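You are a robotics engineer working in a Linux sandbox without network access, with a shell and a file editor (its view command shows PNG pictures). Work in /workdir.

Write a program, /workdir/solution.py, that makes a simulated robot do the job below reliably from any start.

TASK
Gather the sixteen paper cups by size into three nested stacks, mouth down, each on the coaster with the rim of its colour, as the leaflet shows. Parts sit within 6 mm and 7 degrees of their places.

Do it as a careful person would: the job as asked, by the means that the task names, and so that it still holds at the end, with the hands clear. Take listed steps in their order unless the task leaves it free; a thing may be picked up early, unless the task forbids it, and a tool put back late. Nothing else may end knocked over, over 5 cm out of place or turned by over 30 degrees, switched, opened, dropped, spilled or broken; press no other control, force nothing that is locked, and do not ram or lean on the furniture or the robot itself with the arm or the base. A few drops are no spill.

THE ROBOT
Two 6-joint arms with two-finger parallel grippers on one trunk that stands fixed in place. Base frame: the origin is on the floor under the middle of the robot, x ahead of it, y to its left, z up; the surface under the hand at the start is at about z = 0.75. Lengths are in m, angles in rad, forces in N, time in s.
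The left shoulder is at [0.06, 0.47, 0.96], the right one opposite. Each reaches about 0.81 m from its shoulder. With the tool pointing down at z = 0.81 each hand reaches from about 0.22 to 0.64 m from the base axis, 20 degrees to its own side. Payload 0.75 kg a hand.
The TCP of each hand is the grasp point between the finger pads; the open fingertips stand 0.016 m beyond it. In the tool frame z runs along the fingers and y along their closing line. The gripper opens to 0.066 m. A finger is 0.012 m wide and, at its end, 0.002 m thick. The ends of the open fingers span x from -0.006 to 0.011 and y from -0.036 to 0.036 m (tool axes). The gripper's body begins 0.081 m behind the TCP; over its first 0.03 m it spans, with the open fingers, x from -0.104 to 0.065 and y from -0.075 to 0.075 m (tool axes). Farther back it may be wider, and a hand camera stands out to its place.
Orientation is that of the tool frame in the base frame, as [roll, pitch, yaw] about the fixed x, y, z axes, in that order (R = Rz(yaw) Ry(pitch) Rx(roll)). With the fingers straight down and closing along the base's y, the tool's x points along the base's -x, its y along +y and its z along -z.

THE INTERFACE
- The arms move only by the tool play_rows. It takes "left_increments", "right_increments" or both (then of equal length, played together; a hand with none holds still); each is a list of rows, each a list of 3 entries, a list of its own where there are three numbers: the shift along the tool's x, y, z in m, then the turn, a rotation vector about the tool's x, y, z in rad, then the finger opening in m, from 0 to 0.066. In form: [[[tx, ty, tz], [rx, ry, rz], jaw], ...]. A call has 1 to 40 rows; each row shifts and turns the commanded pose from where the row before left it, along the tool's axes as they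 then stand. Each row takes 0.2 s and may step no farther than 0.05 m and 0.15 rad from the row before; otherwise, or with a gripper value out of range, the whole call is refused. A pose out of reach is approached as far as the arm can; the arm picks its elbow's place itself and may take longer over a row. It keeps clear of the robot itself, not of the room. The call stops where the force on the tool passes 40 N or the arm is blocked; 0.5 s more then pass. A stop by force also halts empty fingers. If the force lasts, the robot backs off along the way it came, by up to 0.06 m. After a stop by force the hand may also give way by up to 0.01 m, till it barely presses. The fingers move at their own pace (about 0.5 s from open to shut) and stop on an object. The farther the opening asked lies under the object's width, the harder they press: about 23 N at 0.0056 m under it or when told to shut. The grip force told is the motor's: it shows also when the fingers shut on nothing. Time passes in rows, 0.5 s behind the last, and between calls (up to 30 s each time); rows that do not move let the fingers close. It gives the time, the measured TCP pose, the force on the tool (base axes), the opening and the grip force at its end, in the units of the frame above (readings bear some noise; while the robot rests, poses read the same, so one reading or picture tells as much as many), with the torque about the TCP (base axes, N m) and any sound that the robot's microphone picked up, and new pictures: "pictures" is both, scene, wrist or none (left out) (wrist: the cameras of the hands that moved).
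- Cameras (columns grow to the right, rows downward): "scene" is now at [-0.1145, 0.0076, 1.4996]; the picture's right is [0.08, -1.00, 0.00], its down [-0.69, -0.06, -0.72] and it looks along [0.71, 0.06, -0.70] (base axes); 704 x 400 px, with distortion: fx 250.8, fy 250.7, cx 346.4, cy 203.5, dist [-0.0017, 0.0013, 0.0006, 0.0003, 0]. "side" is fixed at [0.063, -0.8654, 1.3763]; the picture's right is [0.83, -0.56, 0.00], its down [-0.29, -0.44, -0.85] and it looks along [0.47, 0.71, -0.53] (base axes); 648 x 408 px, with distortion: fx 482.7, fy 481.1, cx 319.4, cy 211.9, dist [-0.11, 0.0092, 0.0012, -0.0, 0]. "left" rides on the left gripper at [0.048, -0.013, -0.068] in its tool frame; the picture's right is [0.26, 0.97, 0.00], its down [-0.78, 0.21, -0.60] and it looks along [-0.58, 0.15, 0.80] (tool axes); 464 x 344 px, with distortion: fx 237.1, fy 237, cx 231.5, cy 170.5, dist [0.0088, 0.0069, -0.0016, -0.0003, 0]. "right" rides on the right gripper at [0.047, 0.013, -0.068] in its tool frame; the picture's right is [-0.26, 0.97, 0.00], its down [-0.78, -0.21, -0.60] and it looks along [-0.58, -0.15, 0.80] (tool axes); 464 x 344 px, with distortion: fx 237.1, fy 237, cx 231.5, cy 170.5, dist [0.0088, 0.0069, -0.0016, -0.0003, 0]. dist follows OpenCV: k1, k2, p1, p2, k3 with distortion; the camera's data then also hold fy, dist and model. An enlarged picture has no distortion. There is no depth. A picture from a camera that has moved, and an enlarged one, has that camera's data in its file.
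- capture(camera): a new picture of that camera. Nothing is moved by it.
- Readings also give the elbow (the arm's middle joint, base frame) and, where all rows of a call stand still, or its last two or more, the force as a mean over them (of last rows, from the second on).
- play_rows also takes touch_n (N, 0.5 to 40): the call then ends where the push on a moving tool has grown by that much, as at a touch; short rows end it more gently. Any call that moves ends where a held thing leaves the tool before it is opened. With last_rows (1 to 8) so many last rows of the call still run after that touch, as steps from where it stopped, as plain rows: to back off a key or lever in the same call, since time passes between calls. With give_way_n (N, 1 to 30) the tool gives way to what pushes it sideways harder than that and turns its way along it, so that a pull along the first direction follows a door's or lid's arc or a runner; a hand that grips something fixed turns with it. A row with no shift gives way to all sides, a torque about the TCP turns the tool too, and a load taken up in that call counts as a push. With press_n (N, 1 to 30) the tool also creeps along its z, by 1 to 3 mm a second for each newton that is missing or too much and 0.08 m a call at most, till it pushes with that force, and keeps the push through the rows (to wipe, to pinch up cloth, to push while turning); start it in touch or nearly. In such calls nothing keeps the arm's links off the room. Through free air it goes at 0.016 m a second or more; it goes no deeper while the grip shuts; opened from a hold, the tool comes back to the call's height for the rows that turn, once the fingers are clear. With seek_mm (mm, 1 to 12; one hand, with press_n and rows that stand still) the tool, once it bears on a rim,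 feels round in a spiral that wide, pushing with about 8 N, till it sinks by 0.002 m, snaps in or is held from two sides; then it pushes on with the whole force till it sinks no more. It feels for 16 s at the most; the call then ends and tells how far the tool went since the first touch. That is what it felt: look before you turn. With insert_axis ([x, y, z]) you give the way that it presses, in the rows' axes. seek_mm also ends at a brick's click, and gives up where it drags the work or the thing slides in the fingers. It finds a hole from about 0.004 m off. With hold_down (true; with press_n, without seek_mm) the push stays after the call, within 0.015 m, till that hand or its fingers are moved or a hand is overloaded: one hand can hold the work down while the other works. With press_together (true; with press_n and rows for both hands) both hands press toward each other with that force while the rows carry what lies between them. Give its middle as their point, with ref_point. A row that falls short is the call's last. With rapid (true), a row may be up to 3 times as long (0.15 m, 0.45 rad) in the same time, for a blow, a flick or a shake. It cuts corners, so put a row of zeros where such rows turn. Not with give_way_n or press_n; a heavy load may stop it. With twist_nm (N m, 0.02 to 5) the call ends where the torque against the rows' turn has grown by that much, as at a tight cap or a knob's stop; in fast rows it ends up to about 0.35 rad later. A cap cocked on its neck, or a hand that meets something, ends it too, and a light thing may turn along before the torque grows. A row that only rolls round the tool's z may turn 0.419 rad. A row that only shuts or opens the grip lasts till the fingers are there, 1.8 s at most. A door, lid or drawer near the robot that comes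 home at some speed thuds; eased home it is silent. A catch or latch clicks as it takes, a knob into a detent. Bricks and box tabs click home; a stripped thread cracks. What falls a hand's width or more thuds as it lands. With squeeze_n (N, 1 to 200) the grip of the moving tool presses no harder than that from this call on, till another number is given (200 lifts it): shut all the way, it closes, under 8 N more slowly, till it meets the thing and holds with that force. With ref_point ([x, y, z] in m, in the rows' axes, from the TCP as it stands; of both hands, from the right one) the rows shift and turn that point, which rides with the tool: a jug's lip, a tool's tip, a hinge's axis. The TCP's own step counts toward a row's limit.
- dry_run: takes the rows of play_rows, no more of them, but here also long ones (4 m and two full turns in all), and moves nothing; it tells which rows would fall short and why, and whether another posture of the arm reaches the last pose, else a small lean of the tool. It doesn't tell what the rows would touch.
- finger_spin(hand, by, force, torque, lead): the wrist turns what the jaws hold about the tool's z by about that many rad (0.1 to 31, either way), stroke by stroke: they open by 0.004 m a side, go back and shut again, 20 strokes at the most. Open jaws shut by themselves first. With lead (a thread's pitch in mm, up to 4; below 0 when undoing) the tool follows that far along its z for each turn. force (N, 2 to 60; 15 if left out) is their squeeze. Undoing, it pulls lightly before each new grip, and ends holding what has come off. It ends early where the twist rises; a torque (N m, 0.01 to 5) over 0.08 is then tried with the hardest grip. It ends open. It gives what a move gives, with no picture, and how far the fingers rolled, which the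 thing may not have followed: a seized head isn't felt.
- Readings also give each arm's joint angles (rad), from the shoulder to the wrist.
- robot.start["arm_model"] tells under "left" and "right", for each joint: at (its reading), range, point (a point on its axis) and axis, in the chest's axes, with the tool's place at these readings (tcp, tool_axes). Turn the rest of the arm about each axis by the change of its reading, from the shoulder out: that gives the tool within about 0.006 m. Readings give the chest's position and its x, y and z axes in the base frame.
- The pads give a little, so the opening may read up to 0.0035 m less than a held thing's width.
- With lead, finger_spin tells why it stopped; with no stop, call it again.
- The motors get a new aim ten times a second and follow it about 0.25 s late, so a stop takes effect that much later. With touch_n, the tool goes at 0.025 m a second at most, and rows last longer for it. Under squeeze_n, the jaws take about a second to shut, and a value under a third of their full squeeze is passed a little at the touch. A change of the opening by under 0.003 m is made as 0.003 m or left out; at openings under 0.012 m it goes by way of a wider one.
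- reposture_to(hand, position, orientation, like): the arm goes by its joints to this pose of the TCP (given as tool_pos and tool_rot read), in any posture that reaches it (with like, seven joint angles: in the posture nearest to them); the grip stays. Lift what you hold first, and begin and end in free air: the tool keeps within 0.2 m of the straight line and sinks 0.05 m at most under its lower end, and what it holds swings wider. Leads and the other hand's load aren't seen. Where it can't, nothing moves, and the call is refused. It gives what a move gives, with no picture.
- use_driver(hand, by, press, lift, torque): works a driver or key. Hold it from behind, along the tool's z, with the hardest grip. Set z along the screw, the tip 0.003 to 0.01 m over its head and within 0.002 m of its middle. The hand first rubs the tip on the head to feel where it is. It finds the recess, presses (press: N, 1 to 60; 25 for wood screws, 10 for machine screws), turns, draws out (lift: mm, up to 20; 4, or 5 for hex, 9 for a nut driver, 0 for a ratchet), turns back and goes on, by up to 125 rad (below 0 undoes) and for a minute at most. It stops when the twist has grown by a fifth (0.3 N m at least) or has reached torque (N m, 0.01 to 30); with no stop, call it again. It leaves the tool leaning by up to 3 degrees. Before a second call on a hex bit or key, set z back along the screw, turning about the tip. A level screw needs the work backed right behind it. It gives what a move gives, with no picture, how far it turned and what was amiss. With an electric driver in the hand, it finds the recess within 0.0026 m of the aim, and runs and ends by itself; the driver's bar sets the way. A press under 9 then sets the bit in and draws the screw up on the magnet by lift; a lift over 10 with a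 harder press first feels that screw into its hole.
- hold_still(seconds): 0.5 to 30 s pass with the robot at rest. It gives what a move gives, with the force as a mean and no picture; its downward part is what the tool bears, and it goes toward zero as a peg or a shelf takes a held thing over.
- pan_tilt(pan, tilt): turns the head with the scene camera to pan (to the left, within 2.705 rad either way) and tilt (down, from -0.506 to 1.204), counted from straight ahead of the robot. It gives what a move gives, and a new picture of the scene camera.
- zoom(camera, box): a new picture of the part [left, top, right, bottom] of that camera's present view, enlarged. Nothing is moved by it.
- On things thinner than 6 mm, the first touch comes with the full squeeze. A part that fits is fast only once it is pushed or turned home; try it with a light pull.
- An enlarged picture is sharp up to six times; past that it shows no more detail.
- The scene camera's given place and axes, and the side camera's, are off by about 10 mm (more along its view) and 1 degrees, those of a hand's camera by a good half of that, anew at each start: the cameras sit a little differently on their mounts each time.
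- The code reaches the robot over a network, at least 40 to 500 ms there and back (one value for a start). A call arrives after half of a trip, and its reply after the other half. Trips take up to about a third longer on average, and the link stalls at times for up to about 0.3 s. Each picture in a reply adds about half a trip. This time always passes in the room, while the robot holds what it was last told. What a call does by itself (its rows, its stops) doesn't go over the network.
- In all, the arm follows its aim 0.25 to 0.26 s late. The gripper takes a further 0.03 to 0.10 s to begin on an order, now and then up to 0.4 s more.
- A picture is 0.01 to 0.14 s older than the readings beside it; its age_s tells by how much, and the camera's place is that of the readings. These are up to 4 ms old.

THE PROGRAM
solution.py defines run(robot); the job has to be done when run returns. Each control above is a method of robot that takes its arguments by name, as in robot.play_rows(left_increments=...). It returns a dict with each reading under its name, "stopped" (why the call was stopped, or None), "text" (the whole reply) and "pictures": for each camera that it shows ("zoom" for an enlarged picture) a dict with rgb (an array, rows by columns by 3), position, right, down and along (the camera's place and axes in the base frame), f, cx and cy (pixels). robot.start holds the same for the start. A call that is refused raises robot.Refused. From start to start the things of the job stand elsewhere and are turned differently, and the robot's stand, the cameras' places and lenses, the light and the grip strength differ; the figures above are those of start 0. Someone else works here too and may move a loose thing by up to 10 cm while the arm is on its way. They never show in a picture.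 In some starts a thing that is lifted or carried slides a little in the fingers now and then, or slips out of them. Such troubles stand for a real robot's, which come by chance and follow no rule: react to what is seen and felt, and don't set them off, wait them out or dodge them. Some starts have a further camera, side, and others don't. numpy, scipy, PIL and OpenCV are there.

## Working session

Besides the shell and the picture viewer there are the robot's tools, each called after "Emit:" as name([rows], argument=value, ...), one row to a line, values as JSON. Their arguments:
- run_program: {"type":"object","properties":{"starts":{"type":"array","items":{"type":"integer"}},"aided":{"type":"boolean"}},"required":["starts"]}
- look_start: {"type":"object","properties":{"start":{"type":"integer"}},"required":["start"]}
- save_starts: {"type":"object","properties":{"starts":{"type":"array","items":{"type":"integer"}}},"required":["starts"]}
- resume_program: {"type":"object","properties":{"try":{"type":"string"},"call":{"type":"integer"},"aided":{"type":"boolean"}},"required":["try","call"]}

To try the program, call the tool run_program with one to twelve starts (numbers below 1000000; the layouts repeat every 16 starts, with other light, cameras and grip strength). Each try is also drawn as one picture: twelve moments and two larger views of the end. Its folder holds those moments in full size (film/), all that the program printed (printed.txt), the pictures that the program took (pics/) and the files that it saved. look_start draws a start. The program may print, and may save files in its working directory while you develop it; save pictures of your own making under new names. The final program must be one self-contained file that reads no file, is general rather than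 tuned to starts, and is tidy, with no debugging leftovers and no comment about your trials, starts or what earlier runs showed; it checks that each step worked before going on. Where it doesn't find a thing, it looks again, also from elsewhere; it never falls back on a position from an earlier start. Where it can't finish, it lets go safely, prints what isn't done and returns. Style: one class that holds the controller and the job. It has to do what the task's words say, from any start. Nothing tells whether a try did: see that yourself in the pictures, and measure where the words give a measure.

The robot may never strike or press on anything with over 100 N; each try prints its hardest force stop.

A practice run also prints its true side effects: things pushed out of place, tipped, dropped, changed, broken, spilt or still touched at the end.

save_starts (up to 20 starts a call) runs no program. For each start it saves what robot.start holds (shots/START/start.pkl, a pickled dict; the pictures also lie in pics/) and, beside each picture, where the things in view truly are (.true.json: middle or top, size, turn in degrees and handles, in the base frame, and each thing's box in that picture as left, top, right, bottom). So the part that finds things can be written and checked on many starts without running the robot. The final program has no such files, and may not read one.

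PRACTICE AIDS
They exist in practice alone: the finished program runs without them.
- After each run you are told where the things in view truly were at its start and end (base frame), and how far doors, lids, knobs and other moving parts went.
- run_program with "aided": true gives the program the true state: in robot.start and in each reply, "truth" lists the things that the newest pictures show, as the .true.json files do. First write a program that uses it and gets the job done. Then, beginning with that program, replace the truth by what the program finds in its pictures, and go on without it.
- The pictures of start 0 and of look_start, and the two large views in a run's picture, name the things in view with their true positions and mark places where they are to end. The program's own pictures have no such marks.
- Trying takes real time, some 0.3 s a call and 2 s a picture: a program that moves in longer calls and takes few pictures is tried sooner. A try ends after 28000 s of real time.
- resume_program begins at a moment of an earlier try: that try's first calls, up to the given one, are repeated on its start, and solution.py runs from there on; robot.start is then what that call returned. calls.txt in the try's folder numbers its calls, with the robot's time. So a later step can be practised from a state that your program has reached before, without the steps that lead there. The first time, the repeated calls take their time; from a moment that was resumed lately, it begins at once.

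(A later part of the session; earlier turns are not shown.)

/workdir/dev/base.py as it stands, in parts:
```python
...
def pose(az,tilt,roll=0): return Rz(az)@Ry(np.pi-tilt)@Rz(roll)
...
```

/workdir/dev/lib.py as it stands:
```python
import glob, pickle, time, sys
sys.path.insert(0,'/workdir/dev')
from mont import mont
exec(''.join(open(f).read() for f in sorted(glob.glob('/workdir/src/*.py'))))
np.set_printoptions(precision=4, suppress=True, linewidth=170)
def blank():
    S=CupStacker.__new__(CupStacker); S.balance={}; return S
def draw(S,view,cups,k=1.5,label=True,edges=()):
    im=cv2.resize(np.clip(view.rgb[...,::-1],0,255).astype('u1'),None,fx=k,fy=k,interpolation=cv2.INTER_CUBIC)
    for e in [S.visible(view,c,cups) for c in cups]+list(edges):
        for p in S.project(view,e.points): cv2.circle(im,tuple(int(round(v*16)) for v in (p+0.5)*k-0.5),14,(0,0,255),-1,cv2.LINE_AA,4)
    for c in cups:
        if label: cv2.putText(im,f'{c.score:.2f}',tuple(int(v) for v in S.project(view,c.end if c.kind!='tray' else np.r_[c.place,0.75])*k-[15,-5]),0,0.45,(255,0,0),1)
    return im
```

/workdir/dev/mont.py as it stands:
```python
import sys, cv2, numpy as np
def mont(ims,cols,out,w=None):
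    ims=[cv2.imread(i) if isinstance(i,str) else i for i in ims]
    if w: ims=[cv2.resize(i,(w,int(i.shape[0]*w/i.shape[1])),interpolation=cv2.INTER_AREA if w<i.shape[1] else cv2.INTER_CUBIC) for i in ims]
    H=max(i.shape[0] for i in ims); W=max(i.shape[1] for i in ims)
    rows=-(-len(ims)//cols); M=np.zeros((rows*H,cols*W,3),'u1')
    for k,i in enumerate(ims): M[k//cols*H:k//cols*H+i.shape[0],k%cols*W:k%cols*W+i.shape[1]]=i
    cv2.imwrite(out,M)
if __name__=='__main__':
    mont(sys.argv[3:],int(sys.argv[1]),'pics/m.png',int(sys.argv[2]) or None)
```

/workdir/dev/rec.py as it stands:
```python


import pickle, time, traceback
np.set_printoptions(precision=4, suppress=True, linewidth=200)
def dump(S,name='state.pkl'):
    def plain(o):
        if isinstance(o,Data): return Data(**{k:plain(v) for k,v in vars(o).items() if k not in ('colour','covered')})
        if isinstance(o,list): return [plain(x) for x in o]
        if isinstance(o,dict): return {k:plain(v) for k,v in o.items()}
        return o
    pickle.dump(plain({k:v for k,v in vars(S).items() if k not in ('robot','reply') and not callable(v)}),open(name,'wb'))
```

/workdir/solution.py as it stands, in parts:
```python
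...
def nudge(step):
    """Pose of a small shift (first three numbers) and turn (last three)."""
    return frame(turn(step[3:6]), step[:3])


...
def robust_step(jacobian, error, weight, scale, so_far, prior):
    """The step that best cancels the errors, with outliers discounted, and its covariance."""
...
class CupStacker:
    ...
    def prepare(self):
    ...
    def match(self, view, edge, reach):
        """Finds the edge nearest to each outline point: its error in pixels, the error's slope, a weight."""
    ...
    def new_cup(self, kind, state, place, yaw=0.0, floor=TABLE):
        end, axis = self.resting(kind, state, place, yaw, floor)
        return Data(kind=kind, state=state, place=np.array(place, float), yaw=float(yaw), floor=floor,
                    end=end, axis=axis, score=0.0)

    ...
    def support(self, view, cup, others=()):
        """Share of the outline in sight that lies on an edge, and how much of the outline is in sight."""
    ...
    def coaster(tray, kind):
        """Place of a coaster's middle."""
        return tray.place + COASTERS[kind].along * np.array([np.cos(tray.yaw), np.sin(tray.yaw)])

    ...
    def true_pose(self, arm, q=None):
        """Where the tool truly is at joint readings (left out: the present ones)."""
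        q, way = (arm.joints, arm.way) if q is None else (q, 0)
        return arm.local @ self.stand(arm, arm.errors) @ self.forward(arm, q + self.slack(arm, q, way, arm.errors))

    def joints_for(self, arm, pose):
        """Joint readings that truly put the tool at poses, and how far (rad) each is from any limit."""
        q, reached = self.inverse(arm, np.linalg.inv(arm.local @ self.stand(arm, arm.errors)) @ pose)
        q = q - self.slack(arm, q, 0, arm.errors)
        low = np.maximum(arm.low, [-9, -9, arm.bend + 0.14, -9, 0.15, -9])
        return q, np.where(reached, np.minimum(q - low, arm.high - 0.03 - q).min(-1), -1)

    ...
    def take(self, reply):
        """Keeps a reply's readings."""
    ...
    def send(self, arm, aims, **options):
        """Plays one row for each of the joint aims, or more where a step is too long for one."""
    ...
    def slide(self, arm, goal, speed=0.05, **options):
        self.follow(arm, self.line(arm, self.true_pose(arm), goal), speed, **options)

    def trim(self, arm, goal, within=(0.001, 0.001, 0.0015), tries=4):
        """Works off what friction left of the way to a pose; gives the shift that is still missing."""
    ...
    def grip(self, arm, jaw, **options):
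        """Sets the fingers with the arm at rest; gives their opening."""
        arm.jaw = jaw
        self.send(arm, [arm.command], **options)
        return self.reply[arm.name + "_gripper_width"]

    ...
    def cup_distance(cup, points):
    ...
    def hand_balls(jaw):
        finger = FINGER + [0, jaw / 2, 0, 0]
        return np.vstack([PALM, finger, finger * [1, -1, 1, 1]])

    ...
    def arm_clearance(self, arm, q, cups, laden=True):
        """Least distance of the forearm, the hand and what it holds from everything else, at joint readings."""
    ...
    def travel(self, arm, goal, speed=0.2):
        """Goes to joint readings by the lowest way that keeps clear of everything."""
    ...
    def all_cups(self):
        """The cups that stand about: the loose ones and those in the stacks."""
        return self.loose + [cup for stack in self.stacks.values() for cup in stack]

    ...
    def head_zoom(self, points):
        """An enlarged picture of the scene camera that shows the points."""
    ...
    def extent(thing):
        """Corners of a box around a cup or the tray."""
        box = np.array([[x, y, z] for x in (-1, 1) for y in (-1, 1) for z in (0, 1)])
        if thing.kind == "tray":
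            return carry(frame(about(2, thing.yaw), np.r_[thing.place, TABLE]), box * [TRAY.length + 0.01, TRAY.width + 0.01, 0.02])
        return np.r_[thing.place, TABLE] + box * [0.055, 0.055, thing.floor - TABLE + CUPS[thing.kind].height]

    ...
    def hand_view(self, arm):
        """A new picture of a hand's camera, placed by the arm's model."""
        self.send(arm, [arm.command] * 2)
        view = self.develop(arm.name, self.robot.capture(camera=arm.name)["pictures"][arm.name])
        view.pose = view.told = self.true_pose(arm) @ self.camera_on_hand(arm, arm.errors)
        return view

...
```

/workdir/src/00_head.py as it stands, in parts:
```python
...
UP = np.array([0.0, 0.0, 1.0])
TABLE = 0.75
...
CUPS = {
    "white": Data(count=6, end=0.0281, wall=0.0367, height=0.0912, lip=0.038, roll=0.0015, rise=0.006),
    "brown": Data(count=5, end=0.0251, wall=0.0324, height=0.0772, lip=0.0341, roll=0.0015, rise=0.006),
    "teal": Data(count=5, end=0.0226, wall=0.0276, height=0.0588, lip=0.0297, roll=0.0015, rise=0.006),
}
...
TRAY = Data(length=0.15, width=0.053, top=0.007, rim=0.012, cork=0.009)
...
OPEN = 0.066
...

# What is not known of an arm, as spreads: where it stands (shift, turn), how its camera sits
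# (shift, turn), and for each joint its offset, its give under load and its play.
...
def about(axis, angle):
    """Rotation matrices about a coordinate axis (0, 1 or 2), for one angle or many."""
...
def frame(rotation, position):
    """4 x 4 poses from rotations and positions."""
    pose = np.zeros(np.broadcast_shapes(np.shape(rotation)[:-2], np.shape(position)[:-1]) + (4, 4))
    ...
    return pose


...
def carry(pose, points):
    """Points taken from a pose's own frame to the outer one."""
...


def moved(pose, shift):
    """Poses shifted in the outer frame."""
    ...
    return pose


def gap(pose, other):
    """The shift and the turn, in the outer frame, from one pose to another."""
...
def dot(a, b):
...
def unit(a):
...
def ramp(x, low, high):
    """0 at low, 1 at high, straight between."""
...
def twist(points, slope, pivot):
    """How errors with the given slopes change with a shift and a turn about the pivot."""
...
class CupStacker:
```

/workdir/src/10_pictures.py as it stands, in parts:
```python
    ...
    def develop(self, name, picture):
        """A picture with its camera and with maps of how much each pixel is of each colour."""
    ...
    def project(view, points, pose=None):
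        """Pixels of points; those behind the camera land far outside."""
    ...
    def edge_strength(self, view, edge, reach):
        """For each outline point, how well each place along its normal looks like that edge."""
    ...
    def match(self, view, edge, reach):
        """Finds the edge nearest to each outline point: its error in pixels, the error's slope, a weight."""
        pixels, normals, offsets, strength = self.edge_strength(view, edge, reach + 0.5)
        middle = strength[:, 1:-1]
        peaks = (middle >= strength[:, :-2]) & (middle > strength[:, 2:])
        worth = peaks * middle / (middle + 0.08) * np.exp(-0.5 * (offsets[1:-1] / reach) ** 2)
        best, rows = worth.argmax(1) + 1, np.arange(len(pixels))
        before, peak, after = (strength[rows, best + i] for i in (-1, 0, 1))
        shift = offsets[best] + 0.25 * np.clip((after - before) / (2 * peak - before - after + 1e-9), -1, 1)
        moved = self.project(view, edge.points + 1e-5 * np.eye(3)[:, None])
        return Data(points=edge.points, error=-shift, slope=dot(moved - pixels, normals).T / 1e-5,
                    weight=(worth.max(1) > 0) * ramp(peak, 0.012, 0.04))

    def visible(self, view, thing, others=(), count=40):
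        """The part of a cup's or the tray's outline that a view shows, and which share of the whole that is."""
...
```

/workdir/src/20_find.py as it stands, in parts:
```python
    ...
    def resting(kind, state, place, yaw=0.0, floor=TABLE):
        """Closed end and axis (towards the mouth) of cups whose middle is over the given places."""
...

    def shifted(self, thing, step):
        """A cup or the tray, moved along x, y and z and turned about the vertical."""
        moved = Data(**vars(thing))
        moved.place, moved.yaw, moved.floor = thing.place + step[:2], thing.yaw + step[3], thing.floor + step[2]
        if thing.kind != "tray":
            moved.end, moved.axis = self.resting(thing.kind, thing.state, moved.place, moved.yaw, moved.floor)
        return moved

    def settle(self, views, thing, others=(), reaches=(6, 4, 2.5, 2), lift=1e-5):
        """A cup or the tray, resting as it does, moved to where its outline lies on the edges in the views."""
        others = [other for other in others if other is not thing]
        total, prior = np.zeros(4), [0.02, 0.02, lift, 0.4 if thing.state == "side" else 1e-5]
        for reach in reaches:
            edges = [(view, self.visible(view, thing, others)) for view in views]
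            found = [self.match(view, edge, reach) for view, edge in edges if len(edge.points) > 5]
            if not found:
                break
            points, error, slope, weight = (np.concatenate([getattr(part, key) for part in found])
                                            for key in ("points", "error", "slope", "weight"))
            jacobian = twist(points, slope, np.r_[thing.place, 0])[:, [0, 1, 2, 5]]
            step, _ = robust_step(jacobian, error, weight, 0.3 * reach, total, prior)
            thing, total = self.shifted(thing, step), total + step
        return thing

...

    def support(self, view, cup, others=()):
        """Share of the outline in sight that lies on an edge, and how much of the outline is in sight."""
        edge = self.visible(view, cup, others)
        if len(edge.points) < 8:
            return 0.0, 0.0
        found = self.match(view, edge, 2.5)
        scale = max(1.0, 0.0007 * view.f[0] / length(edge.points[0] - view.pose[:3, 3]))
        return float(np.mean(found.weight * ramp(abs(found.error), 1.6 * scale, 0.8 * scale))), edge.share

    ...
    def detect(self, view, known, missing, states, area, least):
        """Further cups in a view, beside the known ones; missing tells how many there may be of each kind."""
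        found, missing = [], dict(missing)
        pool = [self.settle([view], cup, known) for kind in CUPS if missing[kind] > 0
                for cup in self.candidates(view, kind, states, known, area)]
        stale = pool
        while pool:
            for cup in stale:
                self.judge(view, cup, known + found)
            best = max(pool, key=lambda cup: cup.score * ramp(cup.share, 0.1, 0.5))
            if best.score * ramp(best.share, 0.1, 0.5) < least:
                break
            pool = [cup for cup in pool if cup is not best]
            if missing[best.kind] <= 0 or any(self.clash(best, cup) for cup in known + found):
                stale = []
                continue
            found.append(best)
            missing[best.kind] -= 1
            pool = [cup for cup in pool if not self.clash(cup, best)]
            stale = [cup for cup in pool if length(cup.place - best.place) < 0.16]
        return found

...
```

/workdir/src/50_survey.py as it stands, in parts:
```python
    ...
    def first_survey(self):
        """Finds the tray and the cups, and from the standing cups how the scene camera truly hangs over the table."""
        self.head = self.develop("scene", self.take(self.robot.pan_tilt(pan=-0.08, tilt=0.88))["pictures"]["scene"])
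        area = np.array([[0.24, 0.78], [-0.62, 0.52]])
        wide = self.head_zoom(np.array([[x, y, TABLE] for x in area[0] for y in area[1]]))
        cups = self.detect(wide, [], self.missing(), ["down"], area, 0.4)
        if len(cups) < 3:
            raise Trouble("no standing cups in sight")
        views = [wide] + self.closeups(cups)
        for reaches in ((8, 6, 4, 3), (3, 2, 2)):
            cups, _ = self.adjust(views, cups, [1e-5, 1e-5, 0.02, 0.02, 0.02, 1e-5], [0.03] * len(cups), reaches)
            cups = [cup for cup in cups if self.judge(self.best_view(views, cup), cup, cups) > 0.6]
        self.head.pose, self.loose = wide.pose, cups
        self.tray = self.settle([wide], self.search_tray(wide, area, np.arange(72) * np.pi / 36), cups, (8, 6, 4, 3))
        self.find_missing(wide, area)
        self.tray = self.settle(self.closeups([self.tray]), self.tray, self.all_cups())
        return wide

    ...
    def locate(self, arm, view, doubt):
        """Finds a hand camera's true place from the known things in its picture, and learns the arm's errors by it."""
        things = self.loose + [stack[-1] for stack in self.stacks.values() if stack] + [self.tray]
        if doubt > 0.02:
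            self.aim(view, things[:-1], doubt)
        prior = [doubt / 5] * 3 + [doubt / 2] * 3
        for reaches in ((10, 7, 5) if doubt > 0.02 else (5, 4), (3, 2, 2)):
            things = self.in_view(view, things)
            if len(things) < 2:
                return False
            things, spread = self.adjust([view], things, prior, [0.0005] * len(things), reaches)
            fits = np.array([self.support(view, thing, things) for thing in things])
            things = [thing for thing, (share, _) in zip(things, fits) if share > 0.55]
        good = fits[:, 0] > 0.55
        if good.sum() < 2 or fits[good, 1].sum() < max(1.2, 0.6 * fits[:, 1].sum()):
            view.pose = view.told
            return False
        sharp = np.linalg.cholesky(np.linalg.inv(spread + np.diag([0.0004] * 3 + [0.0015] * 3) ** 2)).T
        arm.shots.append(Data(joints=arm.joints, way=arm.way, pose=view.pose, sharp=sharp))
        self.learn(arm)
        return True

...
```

View /workdir/pics/m.png

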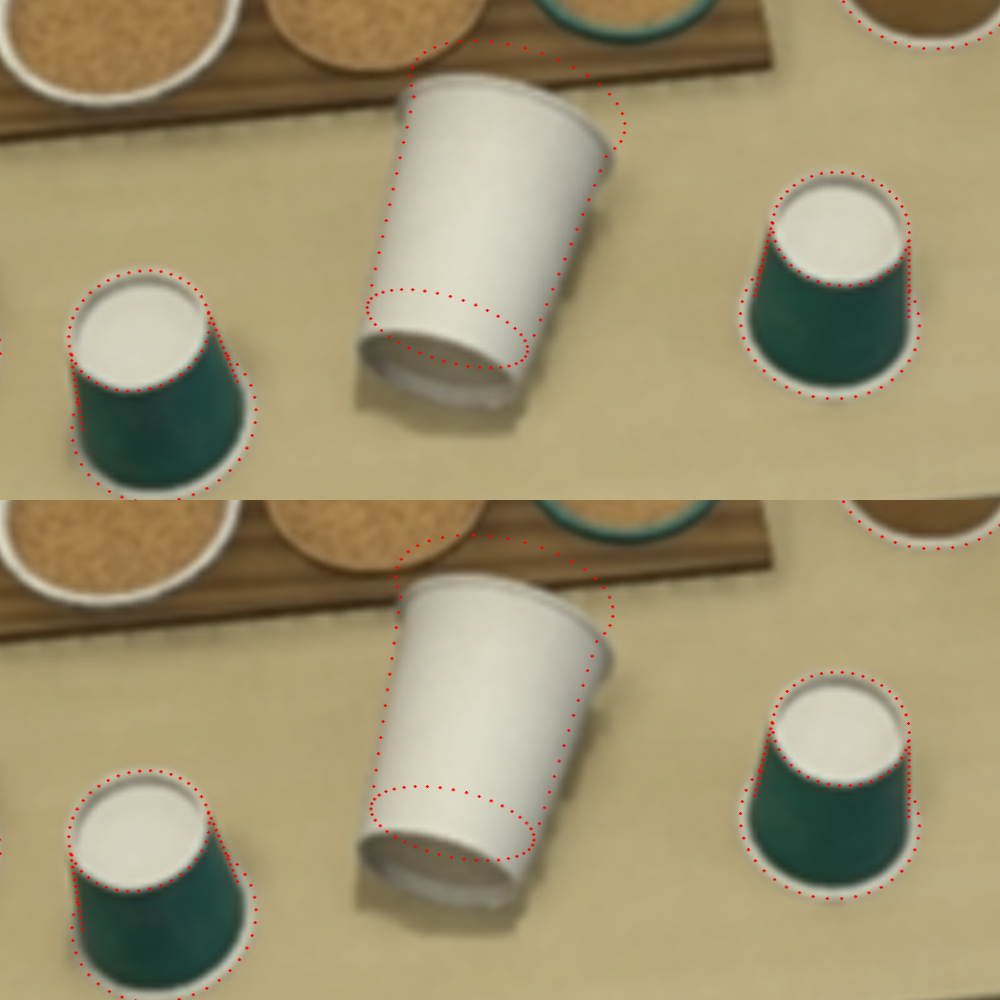

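```bash
cd /workdir && python3 - <<'EOF'
import re
p='src/10_pictures.py'; s=open(p).read()
s=s.replace('''        moved = self.project(view, edge.points + 1e-5 * np.eye(3)[:, None])
        return Data(points=edge.points, error=-shift, slope=dot(moved - pixels, normals).T / 1e-5,
                    weight=(worth.max(1) > 0) * ramp(peak, 0.012, 0.04))
''','''        return Data(points=edge.points, error=-shift, slope=self.edge_slope(view, edge),
                    weight=(worth.max(1) > 0) * ramp(peak, 0.012, 0.04))

    def edge_slope(self, view, edge):
        """How many pixels each outline point goes along its normal for a metre along x, y and z."""
        change = self.project(view, edge.points + 1e-5 * np.eye(3)[:, None]) - self.project(view, edge.points)
        return dot(change, unit(edge.normals @ view.pose[:3, :2])).T / 1e-5

    def votes(self, view, edge, shifts):
        """Share of an outline that lies on edges, for each set of shifts (pixels) of its points along their normals."""
        _, _, offsets, strength = self.edge_strength(view, edge, min(np.ceil(abs(shifts).max()) + 1, 70))
        worth = cv2.dilate(strength / (strength + 0.05), np.ones((1, 3)))
        columns = np.clip(np.round(2 * (shifts - offsets[0])).astype(int), 0, len(offsets) - 1)
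        return worth[np.arange(len(worth)), columns].mean(-1)
''')
open(p,'w').write(s)
p='src/20_find.py'; s=open(p).read()
s=s.replace('''    def settle(self, views''','''    def snap(self, view, thing, others, span):
        """A cup or the tray, moved by up to span to where most of its outline lies on edges."""
        edge = self.visible(view, thing, others)
        if len(edge.points) < 8:
            return thing
        ticks = np.linspace(-span, span, 2 * int(span / 0.0012) + 1)
        yaws = np.linspace(-0.18, 0.18, 9) if thing.state == "side" else [0]
        steps = np.stack(np.meshgrid(ticks, ticks, [0], yaws), -1).reshape(-1, 4)
        jacobian = twist(edge.points, self.edge_slope(view, edge), np.r_[thing.place, 0])[:, [0, 1, 2, 5]]
        score = self.votes(view, edge, steps @ jacobian.T) - 0.03 * dot(steps[:, :2], steps[:, :2]) / span ** 2
        return self.shifted(thing, steps[score.argmax()])

    def settle(self, views''')
s=s.replace('''pool = [self.settle([view], cup, known) for kind''','''pool = [self.settle([view], self.snap(view, cup, known, 0.018), known, (3, 2, 2)) for kind''')
open(p,'w').write(s)
EOF
cat > dev/t9.py <<'EOF'
exec(open('/workdir/dev/lib.py').read())
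import json
def pic(path):
    j=json.load(open(path+'.json')); j['rgb']=cv2.imread(path+'.png')[...,::-1].copy(); return j
for n in (0,1,6,11):
    st=pickle.load(open(f'runs/007_start{n}/state.pkl','rb'))
    S=blank(); S.__dict__.update(st)
    v=S.develop('scene',pic(f'runs/007_start{n}/pics/007_zoom')); v.pose=S.head.pose
    area = np.array([[0.24, 0.78], [-0.62, 0.52]])
    t=time.time()
    f=S.detect(v,[],{k:c.count+2 for k,c in CUPS.items()},['down','up','side'],area,0.3)
    print(n,round(time.time()-t,1),' '.join(f'{c.kind[0]}{c.state[0]}{c.score:.2f}' for c in f))
EOF
python3 dev/t9.py
```

```text
Traceback (most recent call last):
  File "/workdir/dev/t9.py", line 8, in <module>
    v=S.develop('scene',pic(f'runs/007_start{n}/pics/007_zoom')); v.pose=S.head.pose
                        ~~~^^^^^^^^^^^^^^^^^^^^^^^^^^^^^^^^^^^^
  File "/workdir/dev/t9.py", line 4, in pic
    j=json.load(open(path+'.json')); j['rgb']=cv2.imread(path+'.png')[...,::-1].copy(); return j
                ~~~~^^^^^^^^^^^^^^
FileNotFoundError: [Errno 2] No such file or directory: 'runs/007_start0/pics/007_zoom.json'
```

```bash
cd /workdir && sed -i "s#pic(f'runs/007_start{n}/pics/007_zoom')#pic(sorted(glob.glob(f'runs/007_start{n}/pics/*_zoom.png'))[0][:-4])#" dev/t9.py && python3 dev/t9.py
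```

```text
0 1.9 bd0.90 bu0.88 bd0.88 bd0.86 wd0.85 wd0.85 ws0.83 td0.81 td0.80 wd0.79 ts0.76 td0.75 td0.75 wd0.74 bs0.71 wd0.68 bs0.35
1 1.9 wd0.90 wd0.89 bd0.88 bu0.87 bd0.87 wd0.84 bd0.83 ws0.83 td0.83 ts0.82 td0.81 td0.76 td0.76 bs0.73 wd0.73 wd0.72 bs0.32 ws0.30
6 2.0 wd0.90 bd0.89 bu0.86 td0.86 ts0.86 bd0.86 bd0.86 ws0.81 bs0.81 td0.79 td0.79 td0.78 wd0.75 wd0.75 wd0.75 wd0.73 bs0.32 ws0.32
11 1.9 bd0.89 bd0.88 bd0.88 bu0.85 ts0.85 td0.84 wd0.84 wd0.83 td0.82 wd0.82 ws0.82 wd0.80 bs0.78 td0.78 td0.76 wd0.63 bs0.34 wd0.30
```

```bash
cd /workdir && python3 - <<'EOF'
p='src/00_head.py'; s=open(p).read()
s=s.replace('''# What is not known of an arm''','''# Grasps: the fingers close across a cup's axis and lean against it by one of these angles. The pads
# meet the wall a little beyond the TCP. The hand comes and goes along its fingers.
LEANS = np.radians(np.arange(-135, 136, 15))
SPINS = np.radians(np.arange(0, 360, 15))
PAD = 0.008
APPROACH = 0.05
SQUEEZE = 5

# What is not known of an arm''')
open(p,'w').write(s)
EOF
cat > src/60_plan.py <<'EOF'

    # ---------------------------------------------------------------- choosing grasps

    @staticmethod
    def cup_frame(cup):
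        """A resting cup's own frame: at its closed end, z towards its mouth, y level."""
        level = np.array([-np.sin(cup.yaw), np.cos(cup.yaw), 0])
        return frame(np.c_[np.cross(level, cup.axis), level, cup.axis], cup.end)

    @staticmethod
    def hold(kind, lean):
        """The tool's pose in a cup's frame, for a grasp near the closed end."""
        depth = 0.015 + ramp(abs(lean), 1.0, 1.9) * (0.007 if kind == "white" else 0.016)
        return frame(about(1, lean), np.multiply.outer(depth, UP)) @ frame(np.eye(3), -PAD * UP)

    @staticmethod
    def backed(pose, distance):
        """Tool poses drawn back along the fingers."""
        return moved(pose, -distance * pose[..., :3, 2])

    def grasp_costs(self, arm, cup, holds, others, lift):
        """For each hold and each spin about a resting cup's axis, the tool's pose and how risky it is."""
        poses = self.cup_frame(cup) @ frame(about(2, SPINS), np.zeros(3)) @ holds[:, None]
        costs = np.full(poses.shape[:2], np.inf)
        usable = (poses[..., 2, 2] < -0.2) & (abs(poses[..., 2, 1]) < 0.35)
        chosen = poses[usable]
        stages = np.stack([chosen, self.backed(chosen, APPROACH / 2), self.backed(chosen, APPROACH),
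                           moved(chosen, lift / 2 * UP), moved(chosen, lift * UP)])
        q, room = self.joints_for(arm, stages)
        swing, room = abs(q - q[0]).max((0, 2)), room.min(0)
        reached = (room > 0.03) & (swing < 1.0)
        usable[usable] = reached
        if not reached.any():
            return poses, costs
        q, chosen = q[:, reached], chosen[reached]
        clear = self.arm_clearance(arm, q.reshape(-1, 6), others, laden=False).reshape(len(q), -1).min(0)
        balls = self.hand_balls(OPEN)
        balls = balls[balls[:, 2] < -0.015]
        own = (self.cup_distance(cup, carry(chosen, balls[:, :3])) - balls[:, 3]).min(-1)
        cost = (4 * ramp(clear, 0.022, 0.002) ** 2 + 2 * ramp(own, 0.006, 0.0) + ramp(room[reached], 0.25, 0.03)
                + swing[reached] + 0.5 * (1 + chosen[:, 2, 2]) + 2 * abs(chosen[:, 2, 1]) + 0.08 * abs(q[0][:, [3, 5]]).sum(1))
        costs[usable] = np.where((clear > 0.003) & (own > 0), cost, np.inf)
        return poses, costs
EOF
cat > dev/x2.py <<'EOF'
def run(robot):
    S=CupStacker(robot); t=time.time()
    S.prepare()
    dump(S)
    arm=S.arms[0]
    n=0
    for k in range(3):
        floor=TABLE+TRAY.cork+n*0.008
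        target=S.new_cup('white','down',S.coaster(S.tray,'white'),0,floor)
        best=None
        holds=S.hold('white',LEANS)
        for c in S.loose:
            if c.kind!='white' or c.state!='down': continue
            others=[o for o in S.loose if o is not c]
            P,C=S.grasp_costs(arm,c,holds,others,0.06)
            P2,C2=S.grasp_costs(arm,target,holds,others,0.11)
            tot=C.min(1)+C2.min(1); i=tot.argmin()
            print(c.place,np.degrees(LEANS[i]),tot[i])
            if best is None or tot[i]<best[0]: best=(tot[i],c,i,C[i].argmin(),C2[i].argmin())
        if not np.isfinite(best[0]): break
        _,c,i,s1,s2=best
        H=holds[i]
        G=S.cup_frame(c)@frame(about(2,SPINS[s1]),np.zeros(3))@H
        S.travel(arm,S.joints_for(arm,S.backed(G,APPROACH))[0])
        v=S.hand_view(arm)
        c2=S.settle([v],S.snap(v,c,S.loose,0.008),[o for o in S.loose if o is not c],lift=0.003)
        print('seen',(c2.end-c.end)*1000,S.support(v,c2))
        cv2.imwrite(f'pre{k}.png',draw(S,v,[c2],1.5,False))
        G=S.cup_frame(c2)@frame(about(2,SPINS[s1]),np.zeros(3))@H
        print('trim',S.trim(arm,S.backed(G,APPROACH))*1000)
        S.slide(arm,S.backed(G,0.025)); print('trim',S.trim(arm,S.backed(G,0.025))*1000)
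        S.slide(arm,G,0.03); print('arr',gap(S.true_pose(arm),G)*1000); print('trim',S.trim(arm,G)*1000)
        v=S.hand_view(arm); cv2.imwrite(f'at{k}.png',draw(S,v,[c2],1.5,False))
        w=S.grip(arm,0,squeeze_n=[3,5,8][k]); print('width',w,S.reply['left_gripper_force']); 
        S.send(arm,[arm.command]*3); print('width',S.reply['left_gripper_width'],S.reply['left_gripper_force'])
        arm.held=Data(kind='white',pose=np.linalg.inv(S.true_pose(arm))@S.cup_frame(c2))
        S.loose=[o for o in S.loose if o is not c]
        S.slide(arm,moved(S.true_pose(arm),0.06*UP))
        def held():
            F=S.true_pose(arm)@arm.held.pose
            return Data(kind='white',end=F[:3,3],axis=F[:3,2],state='held')
        v=S.hand_view(arm); cv2.imwrite(f'held{k}.png',draw(S,v,[held()],1.5,False))
        print('width',S.reply['left_gripper_width'],S.reply['left_gripper_force'])
        G=S.cup_frame(target)@frame(about(2,SPINS[s2]),np.zeros(3))@H
        up=0.11 if n else 0.03
        S.travel(arm,S.joints_for(arm,moved(G,up*UP))[0])
        print('trim',S.trim(arm,moved(G,up*UP))*1000)
        v=S.hand_view(arm); cv2.imwrite(f'over{k}.png',draw(S,v,[held()]+S.all_cups(),1.5,False))
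        z=S.head_zoom(S.extent(Data(kind='white',place=target.place,floor=TABLE+0.12))); cv2.imwrite(f'hover{k}.png',draw(S,z,[held()]+S.all_cups(),1,False))
        end=moved(G,(0.015 if n else 0.003)*UP)
        S.slide(arm,end,0.04); print('arr',gap(S.true_pose(arm),end)*1000);print('trim',S.trim(arm,end)*1000)
        z=S.head_zoom(S.extent(target)); cv2.imwrite(f'low{k}.png',draw(S,z,[held()]+S.all_cups(),1,False))
        S.grip(arm,OPEN); arm.held=None
        S.slide(arm,S.backed(S.true_pose(arm),APPROACH))
        S.stacks['white'].append(target); n+=1
        S.travel(arm,arm.rest)
        z=S.head_zoom(S.extent(target)); t2=S.settle([z],target,S.loose,lift=0.01); cv2.imwrite(f'done{k}.png',draw(S,z,[t2],1,False))
        print('placed',(t2.end-target.end)*1000,S.support(z,t2))
EOF
cat >> dev/rec.py <<'EOF'
def draw(S,view,cups,k=1.5,label=True,edges=()):
    im=cv2.resize(np.clip(view.rgb[...,::-1],0,255).astype('u1'),None,fx=k,fy=k,interpolation=cv2.INTER_CUBIC)
    for e in [S.visible(view,c,cups) for c in cups]+list(edges):
        if len(e.points):
            for p in S.project(view,e.points): cv2.circle(im,tuple(int(round(v*16)) for v in (p+0.5)*k-0.5),14,(0,0,255),-1,cv2.LINE_AA,4)
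    return im
EOF
cat src/*.py dev/rec.py dev/x2.py > solution.py
```

```text
(no output)
```

Emit:
run_program(starts=[0])

```text
start 0: the program ran to its end; ended at 195 s after 127 calls; force stops 0; side effects: none; picture: runs/008_start0/film.png
truly, at the start (base frame, m): 
truly, at the end (base frame, m): 
[0.3407 0.1822] -29.999999999999996 0.8035943428799694
[0.4884 0.0932] -29.999999999999996 0.6161882943964798
[ 0.3588 -0.4233] -135.0 inf
[ 0.6552 -0.3622] -135.0 inf
[ 0.6406 -0.064 ] -135.0 inf
seen [0.8171 0.346  0.0219] (0.8176644767730925, np.float64(0.75))
trim [-0.0115  0.8659 -1.028 ]
trim [-0.0734 -0.6669  0.5782]
arr [-0.1022 -1.2172 -1.4875 -0.9928 -0.9627 -2.4429]
trim [ 0.435  -0.4396  1.0609]
width 0.0585 2.4
width 0.0578 1.8
width 0.0585 1.8
trim [0.5251 0.3286 0.2441]
arr [-0.0311  0.7452 -0.1044  0.8809 -1.5557 -1.8197]
trim [-0.0311  0.7452 -0.1044]
placed [-0.2206 -1.0406 -2.0687] (0.8526704910311301, np.float64(1.0))
[0.3407 0.1822] -29.999999999999996 0.8127201112475219
[ 0.3588 -0.4233] -135.0 inf
[ 0.6552 -0.3622] -135.0 inf
[ 0.6406 -0.064 ] -135.0 inf
seen [-0.5288 -0.4207 -0.0414] (0.8829980755881568, np.float64(0.8181818181818182))
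trim [ 0.2357 -0.4337 -1.053 ]
trim [ 0.9156  0.6698 -0.4035]
arr [-1.7698  1.0711 -2.9268  5.1477 11.2773  2.8253]
trim [0.4395 0.8629 0.6905]
width 0.0585 6.2
width 0.0562 3.4
width 0.0559 3.9
trim [0.3342 0.7139 0.4943]
arr [-0.541   1.063  -0.6134  2.718   3.5852  1.9938]
trim [0.2616 0.4551 0.9626]
placed [-2.7699  0.0928  0.1569] (0.8422744889270762, np.float64(1.0))
[ 0.3588 -0.4233] -135.0 inf
[ 0.6552 -0.3622] -135.0 inf
[ 0.6406 -0.064 ] -135.0 inf
```

```bash
cd /workdir/runs/008_start0 && python3 ../../dev/mont.py 3 560 pre0.png at0.png held0.png over0.png hover0.png low0.png done0.png over1.png hover1.png low1.png done1.png held1.png 2>/dev/null; cd /workdir; python3 dev/mont.py 3 600 runs/008_start0/{pre0,at0,held0,over0,hover0,low0,done0,over1,hover1,low1,done1,held1}.png
```

```text
(no output)
```

View /workdir/pics/m.png

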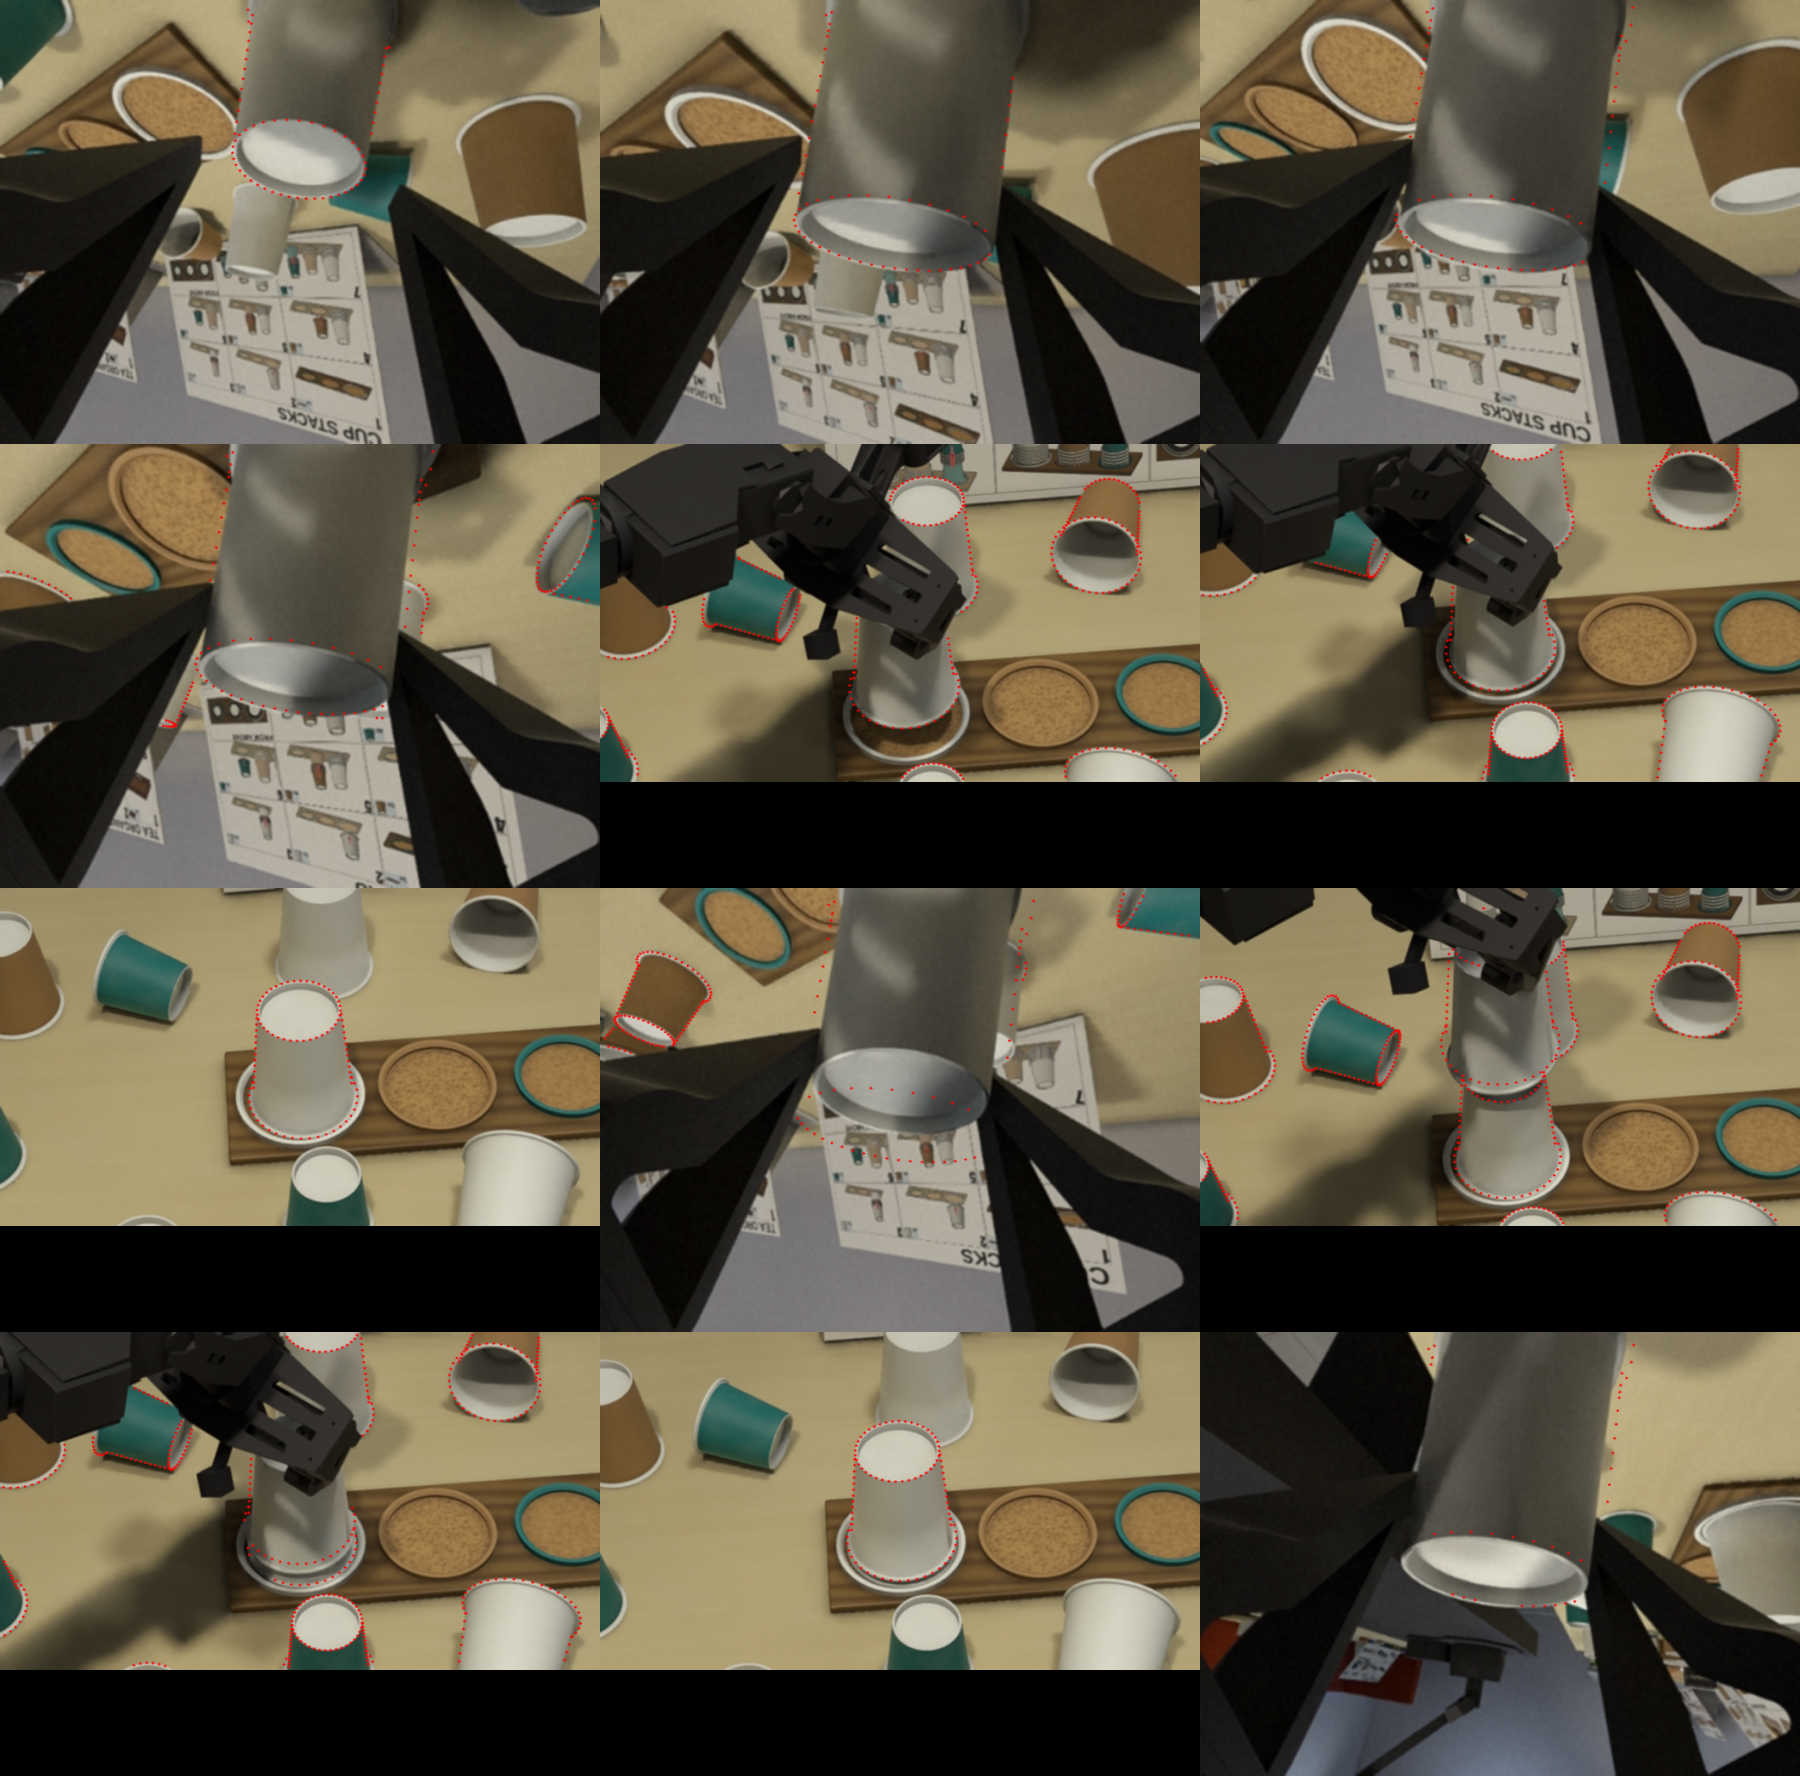

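```bash
cd /workdir && python3 - <<'EOF'
p='src/20_find.py'; s=open(p).read()
a=s.index('    def shifted(self'); b=s.index('    def support(self')
s=s[:a]+'''    @staticmethod
    def freedom(thing):
        """A pivot and five ways in which a thing may be off: two likely shifts, a third, a likely turn, a second."""
        if thing.state == "held":
            x, y, z = thing.tool[:3, :3].T
            return thing.tool[:3, 3], np.array([[*x, 0, 0, 0], [*z, 0, 0, 0], [*y, 0, 0, 0], [0, 0, 0, *y],
                                                [0, 0, 0, *unit(np.cross(y, thing.axis))]]).T
        return np.r_[thing.place, 0], np.eye(6)[:, [0, 1, 2, 5, 4]] * [1, 1, 1, thing.state == "side", 0]

    def shifted(self, thing, step):
        """A cup or the tray, moved by so much of each of its five freedoms."""
        new = Data(**vars(thing))
        if thing.state == "held":
            pivot, ways = self.freedom(thing)
            change = nudge(ways @ step)
            new.end, new.axis = pivot + carry(change, thing.end - pivot), change[:3, :3] @ thing.axis
            return new
        new.place, new.yaw, new.floor = thing.place + step[:2], thing.yaw + step[3], thing.floor + step[2]
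        if thing.kind != "tray":
            new.end, new.axis = self.resting(thing.kind, thing.state, new.place, new.yaw, new.floor)
        return new

    def slopes(self, thing, points, slope):
        pivot, ways = self.freedom(thing)
        return twist(points, slope, pivot) @ ways

    def snap(self, view, thing, others, span):
        """A cup or the tray, moved by up to span to where most of its outline lies on edges."""
        edge = self.visible(view, thing, others)
        if len(edge.points) < 8:
            return thing
        ticks = np.linspace(-1, 1, 25)
        turns = ticks[::2] if thing.state in ("side", "held") else [0]
        steps = np.stack(np.meshgrid(ticks, ticks, [0], turns, [0]), -1).reshape(-1, 5)
        penalty, steps = 0.02 * dot(steps, steps), steps * span * [1, 1, 0, 13, 0]
        score = self.votes(view, edge, steps @ self.slopes(thing, edge.points, self.edge_slope(view, edge)).T)
        return self.shifted(thing, steps[(score - penalty).argmax()])

    def settle(self, views, thing, others=(), reaches=(4, 3, 2, 2), lift=1e-5):
        """A cup or the tray, moved to where its outline lies on the edges in the views."""
        others = [other for other in others if other is not thing]
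        total, prior = np.zeros(5), [0.02, 0.02, lift, 0.4, 0.02]
        for reach in reaches:
            edges = [(view, self.visible(view, thing, others)) for view in views]
            found = [self.match(view, edge, reach) for view, edge in edges if len(edge.points) > 5]
            if not found:
                break
            points, error, slope, weight = (np.concatenate([getattr(part, key) for part in found])
                                            for key in ("points", "error", "slope", "weight"))
            step, _ = robust_step(self.slopes(thing, points, slope), error, weight, 0.3 * reach, total, prior)
            thing, total = self.shifted(thing, step), total + step
        return thing

    def adjust(self, views, things, camera_prior, loose, reaches):
        """Moves views (all together) and things until the outlines fit; gives the things and the views' spread."""
        pivot = np.r_[np.mean([thing.place for thing in things], 0), TABLE]
        if views[0].name != "scene":
            pivot = views[0].pose[:3, 3]
        prior = np.r_[camera_prior, [loose, loose, 1e-5, 15 * loose, 1e-5] * len(things)]
        total, spread = np.zeros(len(prior)), np.diag(prior ** 2)
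        for reach in reaches:
            rows, errors, weights = [], [], []
            for view in views:
                for i, thing in enumerate(things):
                    edge = self.visible(view, thing, things)
                    if len(edge.points) > 5:
                        found = self.match(view, edge, reach)
                        row = np.zeros((len(found.error), len(prior)))
                        row[:, :6] = -twist(found.points, found.slope, pivot)
                        row[:, 6 + 5 * i:11 + 5 * i] = self.slopes(thing, found.points, found.slope)
                        rows.append(row)
                        errors.append(found.error)
                        weights.append(found.weight)
            if not rows:
                break
            step, spread = robust_step(np.concatenate(rows), np.concatenate(errors), np.concatenate(weights),
                                       0.3 * reach, total, prior)
            total += step
            for view in views:
                view.pose = frame(np.eye(3), pivot) @ nudge(step) @ frame(np.eye(3), -pivot) @ view.pose
            things = [self.shifted(thing, step[6 + 5 * i:11 + 5 * i]) for i, thing in enumerate(things)]
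        return things, spread[:6, :6]

'''+s[b:]
open(p,'w').write(s)
p='src/50_survey.py'; s=open(p).read()
s=s.replace("[0.03] * len(cups)","0.03").replace("[0.0005] * len(things)","0.0005")
s+='''
    def held_cup(self, arm):
        """The cup in a hand, where it is believed to be."""
        tool = self.true_pose(arm)
        pose = tool @ arm.held.pose
        return Data(kind=arm.held.kind, state="held", tool=tool, end=pose[:3, 3], axis=pose[:3, 2])

    def measure_held(self, arm, view):
        """Finds how the cup truly sits in the fingers; gives the share of its outline that fits."""
        cup = self.held_cup(arm)
        options = [cup, self.snap(view, self.snap(view, cup, [], 0.012), [], 0.004)]
        options = [self.settle([view], option, reaches=(6, 4, 3, 2), lift=0.002) for option in options]
        fits = [self.support(view, option)[0] for option in options]
        cup = options[int(np.argmax(fits))]
        across = unit(np.cross(cup.tool[:3, 1], cup.axis))
        arm.held.pose = np.linalg.inv(cup.tool) @ frame(np.c_[across, np.cross(cup.axis, across), cup.axis], cup.end)
        return max(fits)
'''
open(p,'w').write(s)
EOF
cat > dev/x3.py <<'EOF'
def run(robot):
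    S=CupStacker(robot); t=time.time()
    S.prepare()
    n=0
    for arm,kind,lean,sq in [(0,'white',-30,3),(0,'white',30,6),(0,'brown',0,6),(0,'teal',0,10),(1,'teal',15,15),(1,'brown',-45,10),(1,'white',0,23)]:
        arm=S.arms[arm]
        best=None; n+=1
        holds=S.hold(kind,np.radians([lean]))
        for c in S.loose:
            if c.kind!=kind or c.state!='down': continue
            others=[o for o in S.loose if o is not c]
            P,C=S.grasp_costs(arm,c,holds,others,0.06)
            if best is None or C.min()<best[0]: best=(C.min(),c,C[0].argmin())
        if not np.isfinite(best[0]): print('none',kind,lean); continue
        _,c,s1=best
        H=holds[0]
        G=S.cup_frame(c)@frame(about(2,SPINS[s1]),np.zeros(3))@H
        S.travel(arm,S.joints_for(arm,S.backed(G,APPROACH))[0])
        v=S.hand_view(arm)
        c2=S.settle([v],S.snap(v,c,S.loose,0.008),[o for o in S.loose if o is not c],lift=0.003)
        print(kind,lean,sq,'seen',(c2.end-c.end)*1000,S.support(v,c2))
        G=S.cup_frame(c2)@frame(about(2,SPINS[s1]),np.zeros(3))@H
        S.slide(arm,S.backed(G,0.025)); S.trim(arm,S.backed(G,0.025))
        S.slide(arm,G,0.03); S.trim(arm,G)
        w=S.grip(arm,0,squeeze_n=sq)
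        arm.held=Data(kind=kind,pose=np.linalg.inv(S.true_pose(arm))@S.cup_frame(c2))
        def rep(tag):
            v=S.hand_view(arm); f=S.measure_held(arm,v); p=arm.held.pose
            print('  ',tag,'fit %.2f'%f,'w',S.reply[arm.name+'_gripper_width'],S.reply[arm.name+'_gripper_force'],(p[:3,3]*1000).round(1),np.degrees([np.arctan2(-p[0,2],p[2,2]),p[1,2]]).round(1))
            cv2.imwrite(f'h{n}_{tag}.png',draw(S,v,[S.held_cup(arm)],1,False))
        p=arm.held.pose; print('   exp',(p[:3,3]*1000).round(1),np.degrees([np.arctan2(-p[0,2],p[2,2]),p[1,2]]).round(1))
        rep('closed')
        G=S.true_pose(arm)
        S.slide(arm,moved(G,0.04*UP)); rep('lifted')
        for j in range(2):
            S.take(robot.hold_still(seconds=20)); rep(f'wait{j}')
        S.slide(arm,moved(G,0.12*UP),0.2); S.slide(arm,moved(G,0.04*UP),0.2); rep('moved')
        h=S.held_cup(arm)
        S.slide(arm,moved(S.true_pose(arm),c2.end-h.end+0.002*UP))
        S.grip(arm,OPEN); arm.held=None
        S.slide(arm,S.backed(S.true_pose(arm),APPROACH))
        S.travel(arm,arm.rest)
        z=S.head_zoom(S.extent(c)); t2=S.settle([z],S.snap(z,c,S.loose,0.01),[o for o in S.loose if o is not c]); cv2.imwrite(f'done{n}.png',draw(S,z,[t2],1,False))
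        S.loose=[t2 if o is c else o for o in S.loose]
EOF
cat src/*.py dev/rec.py dev/x3.py > solution.py
```

```text
(no output)
```

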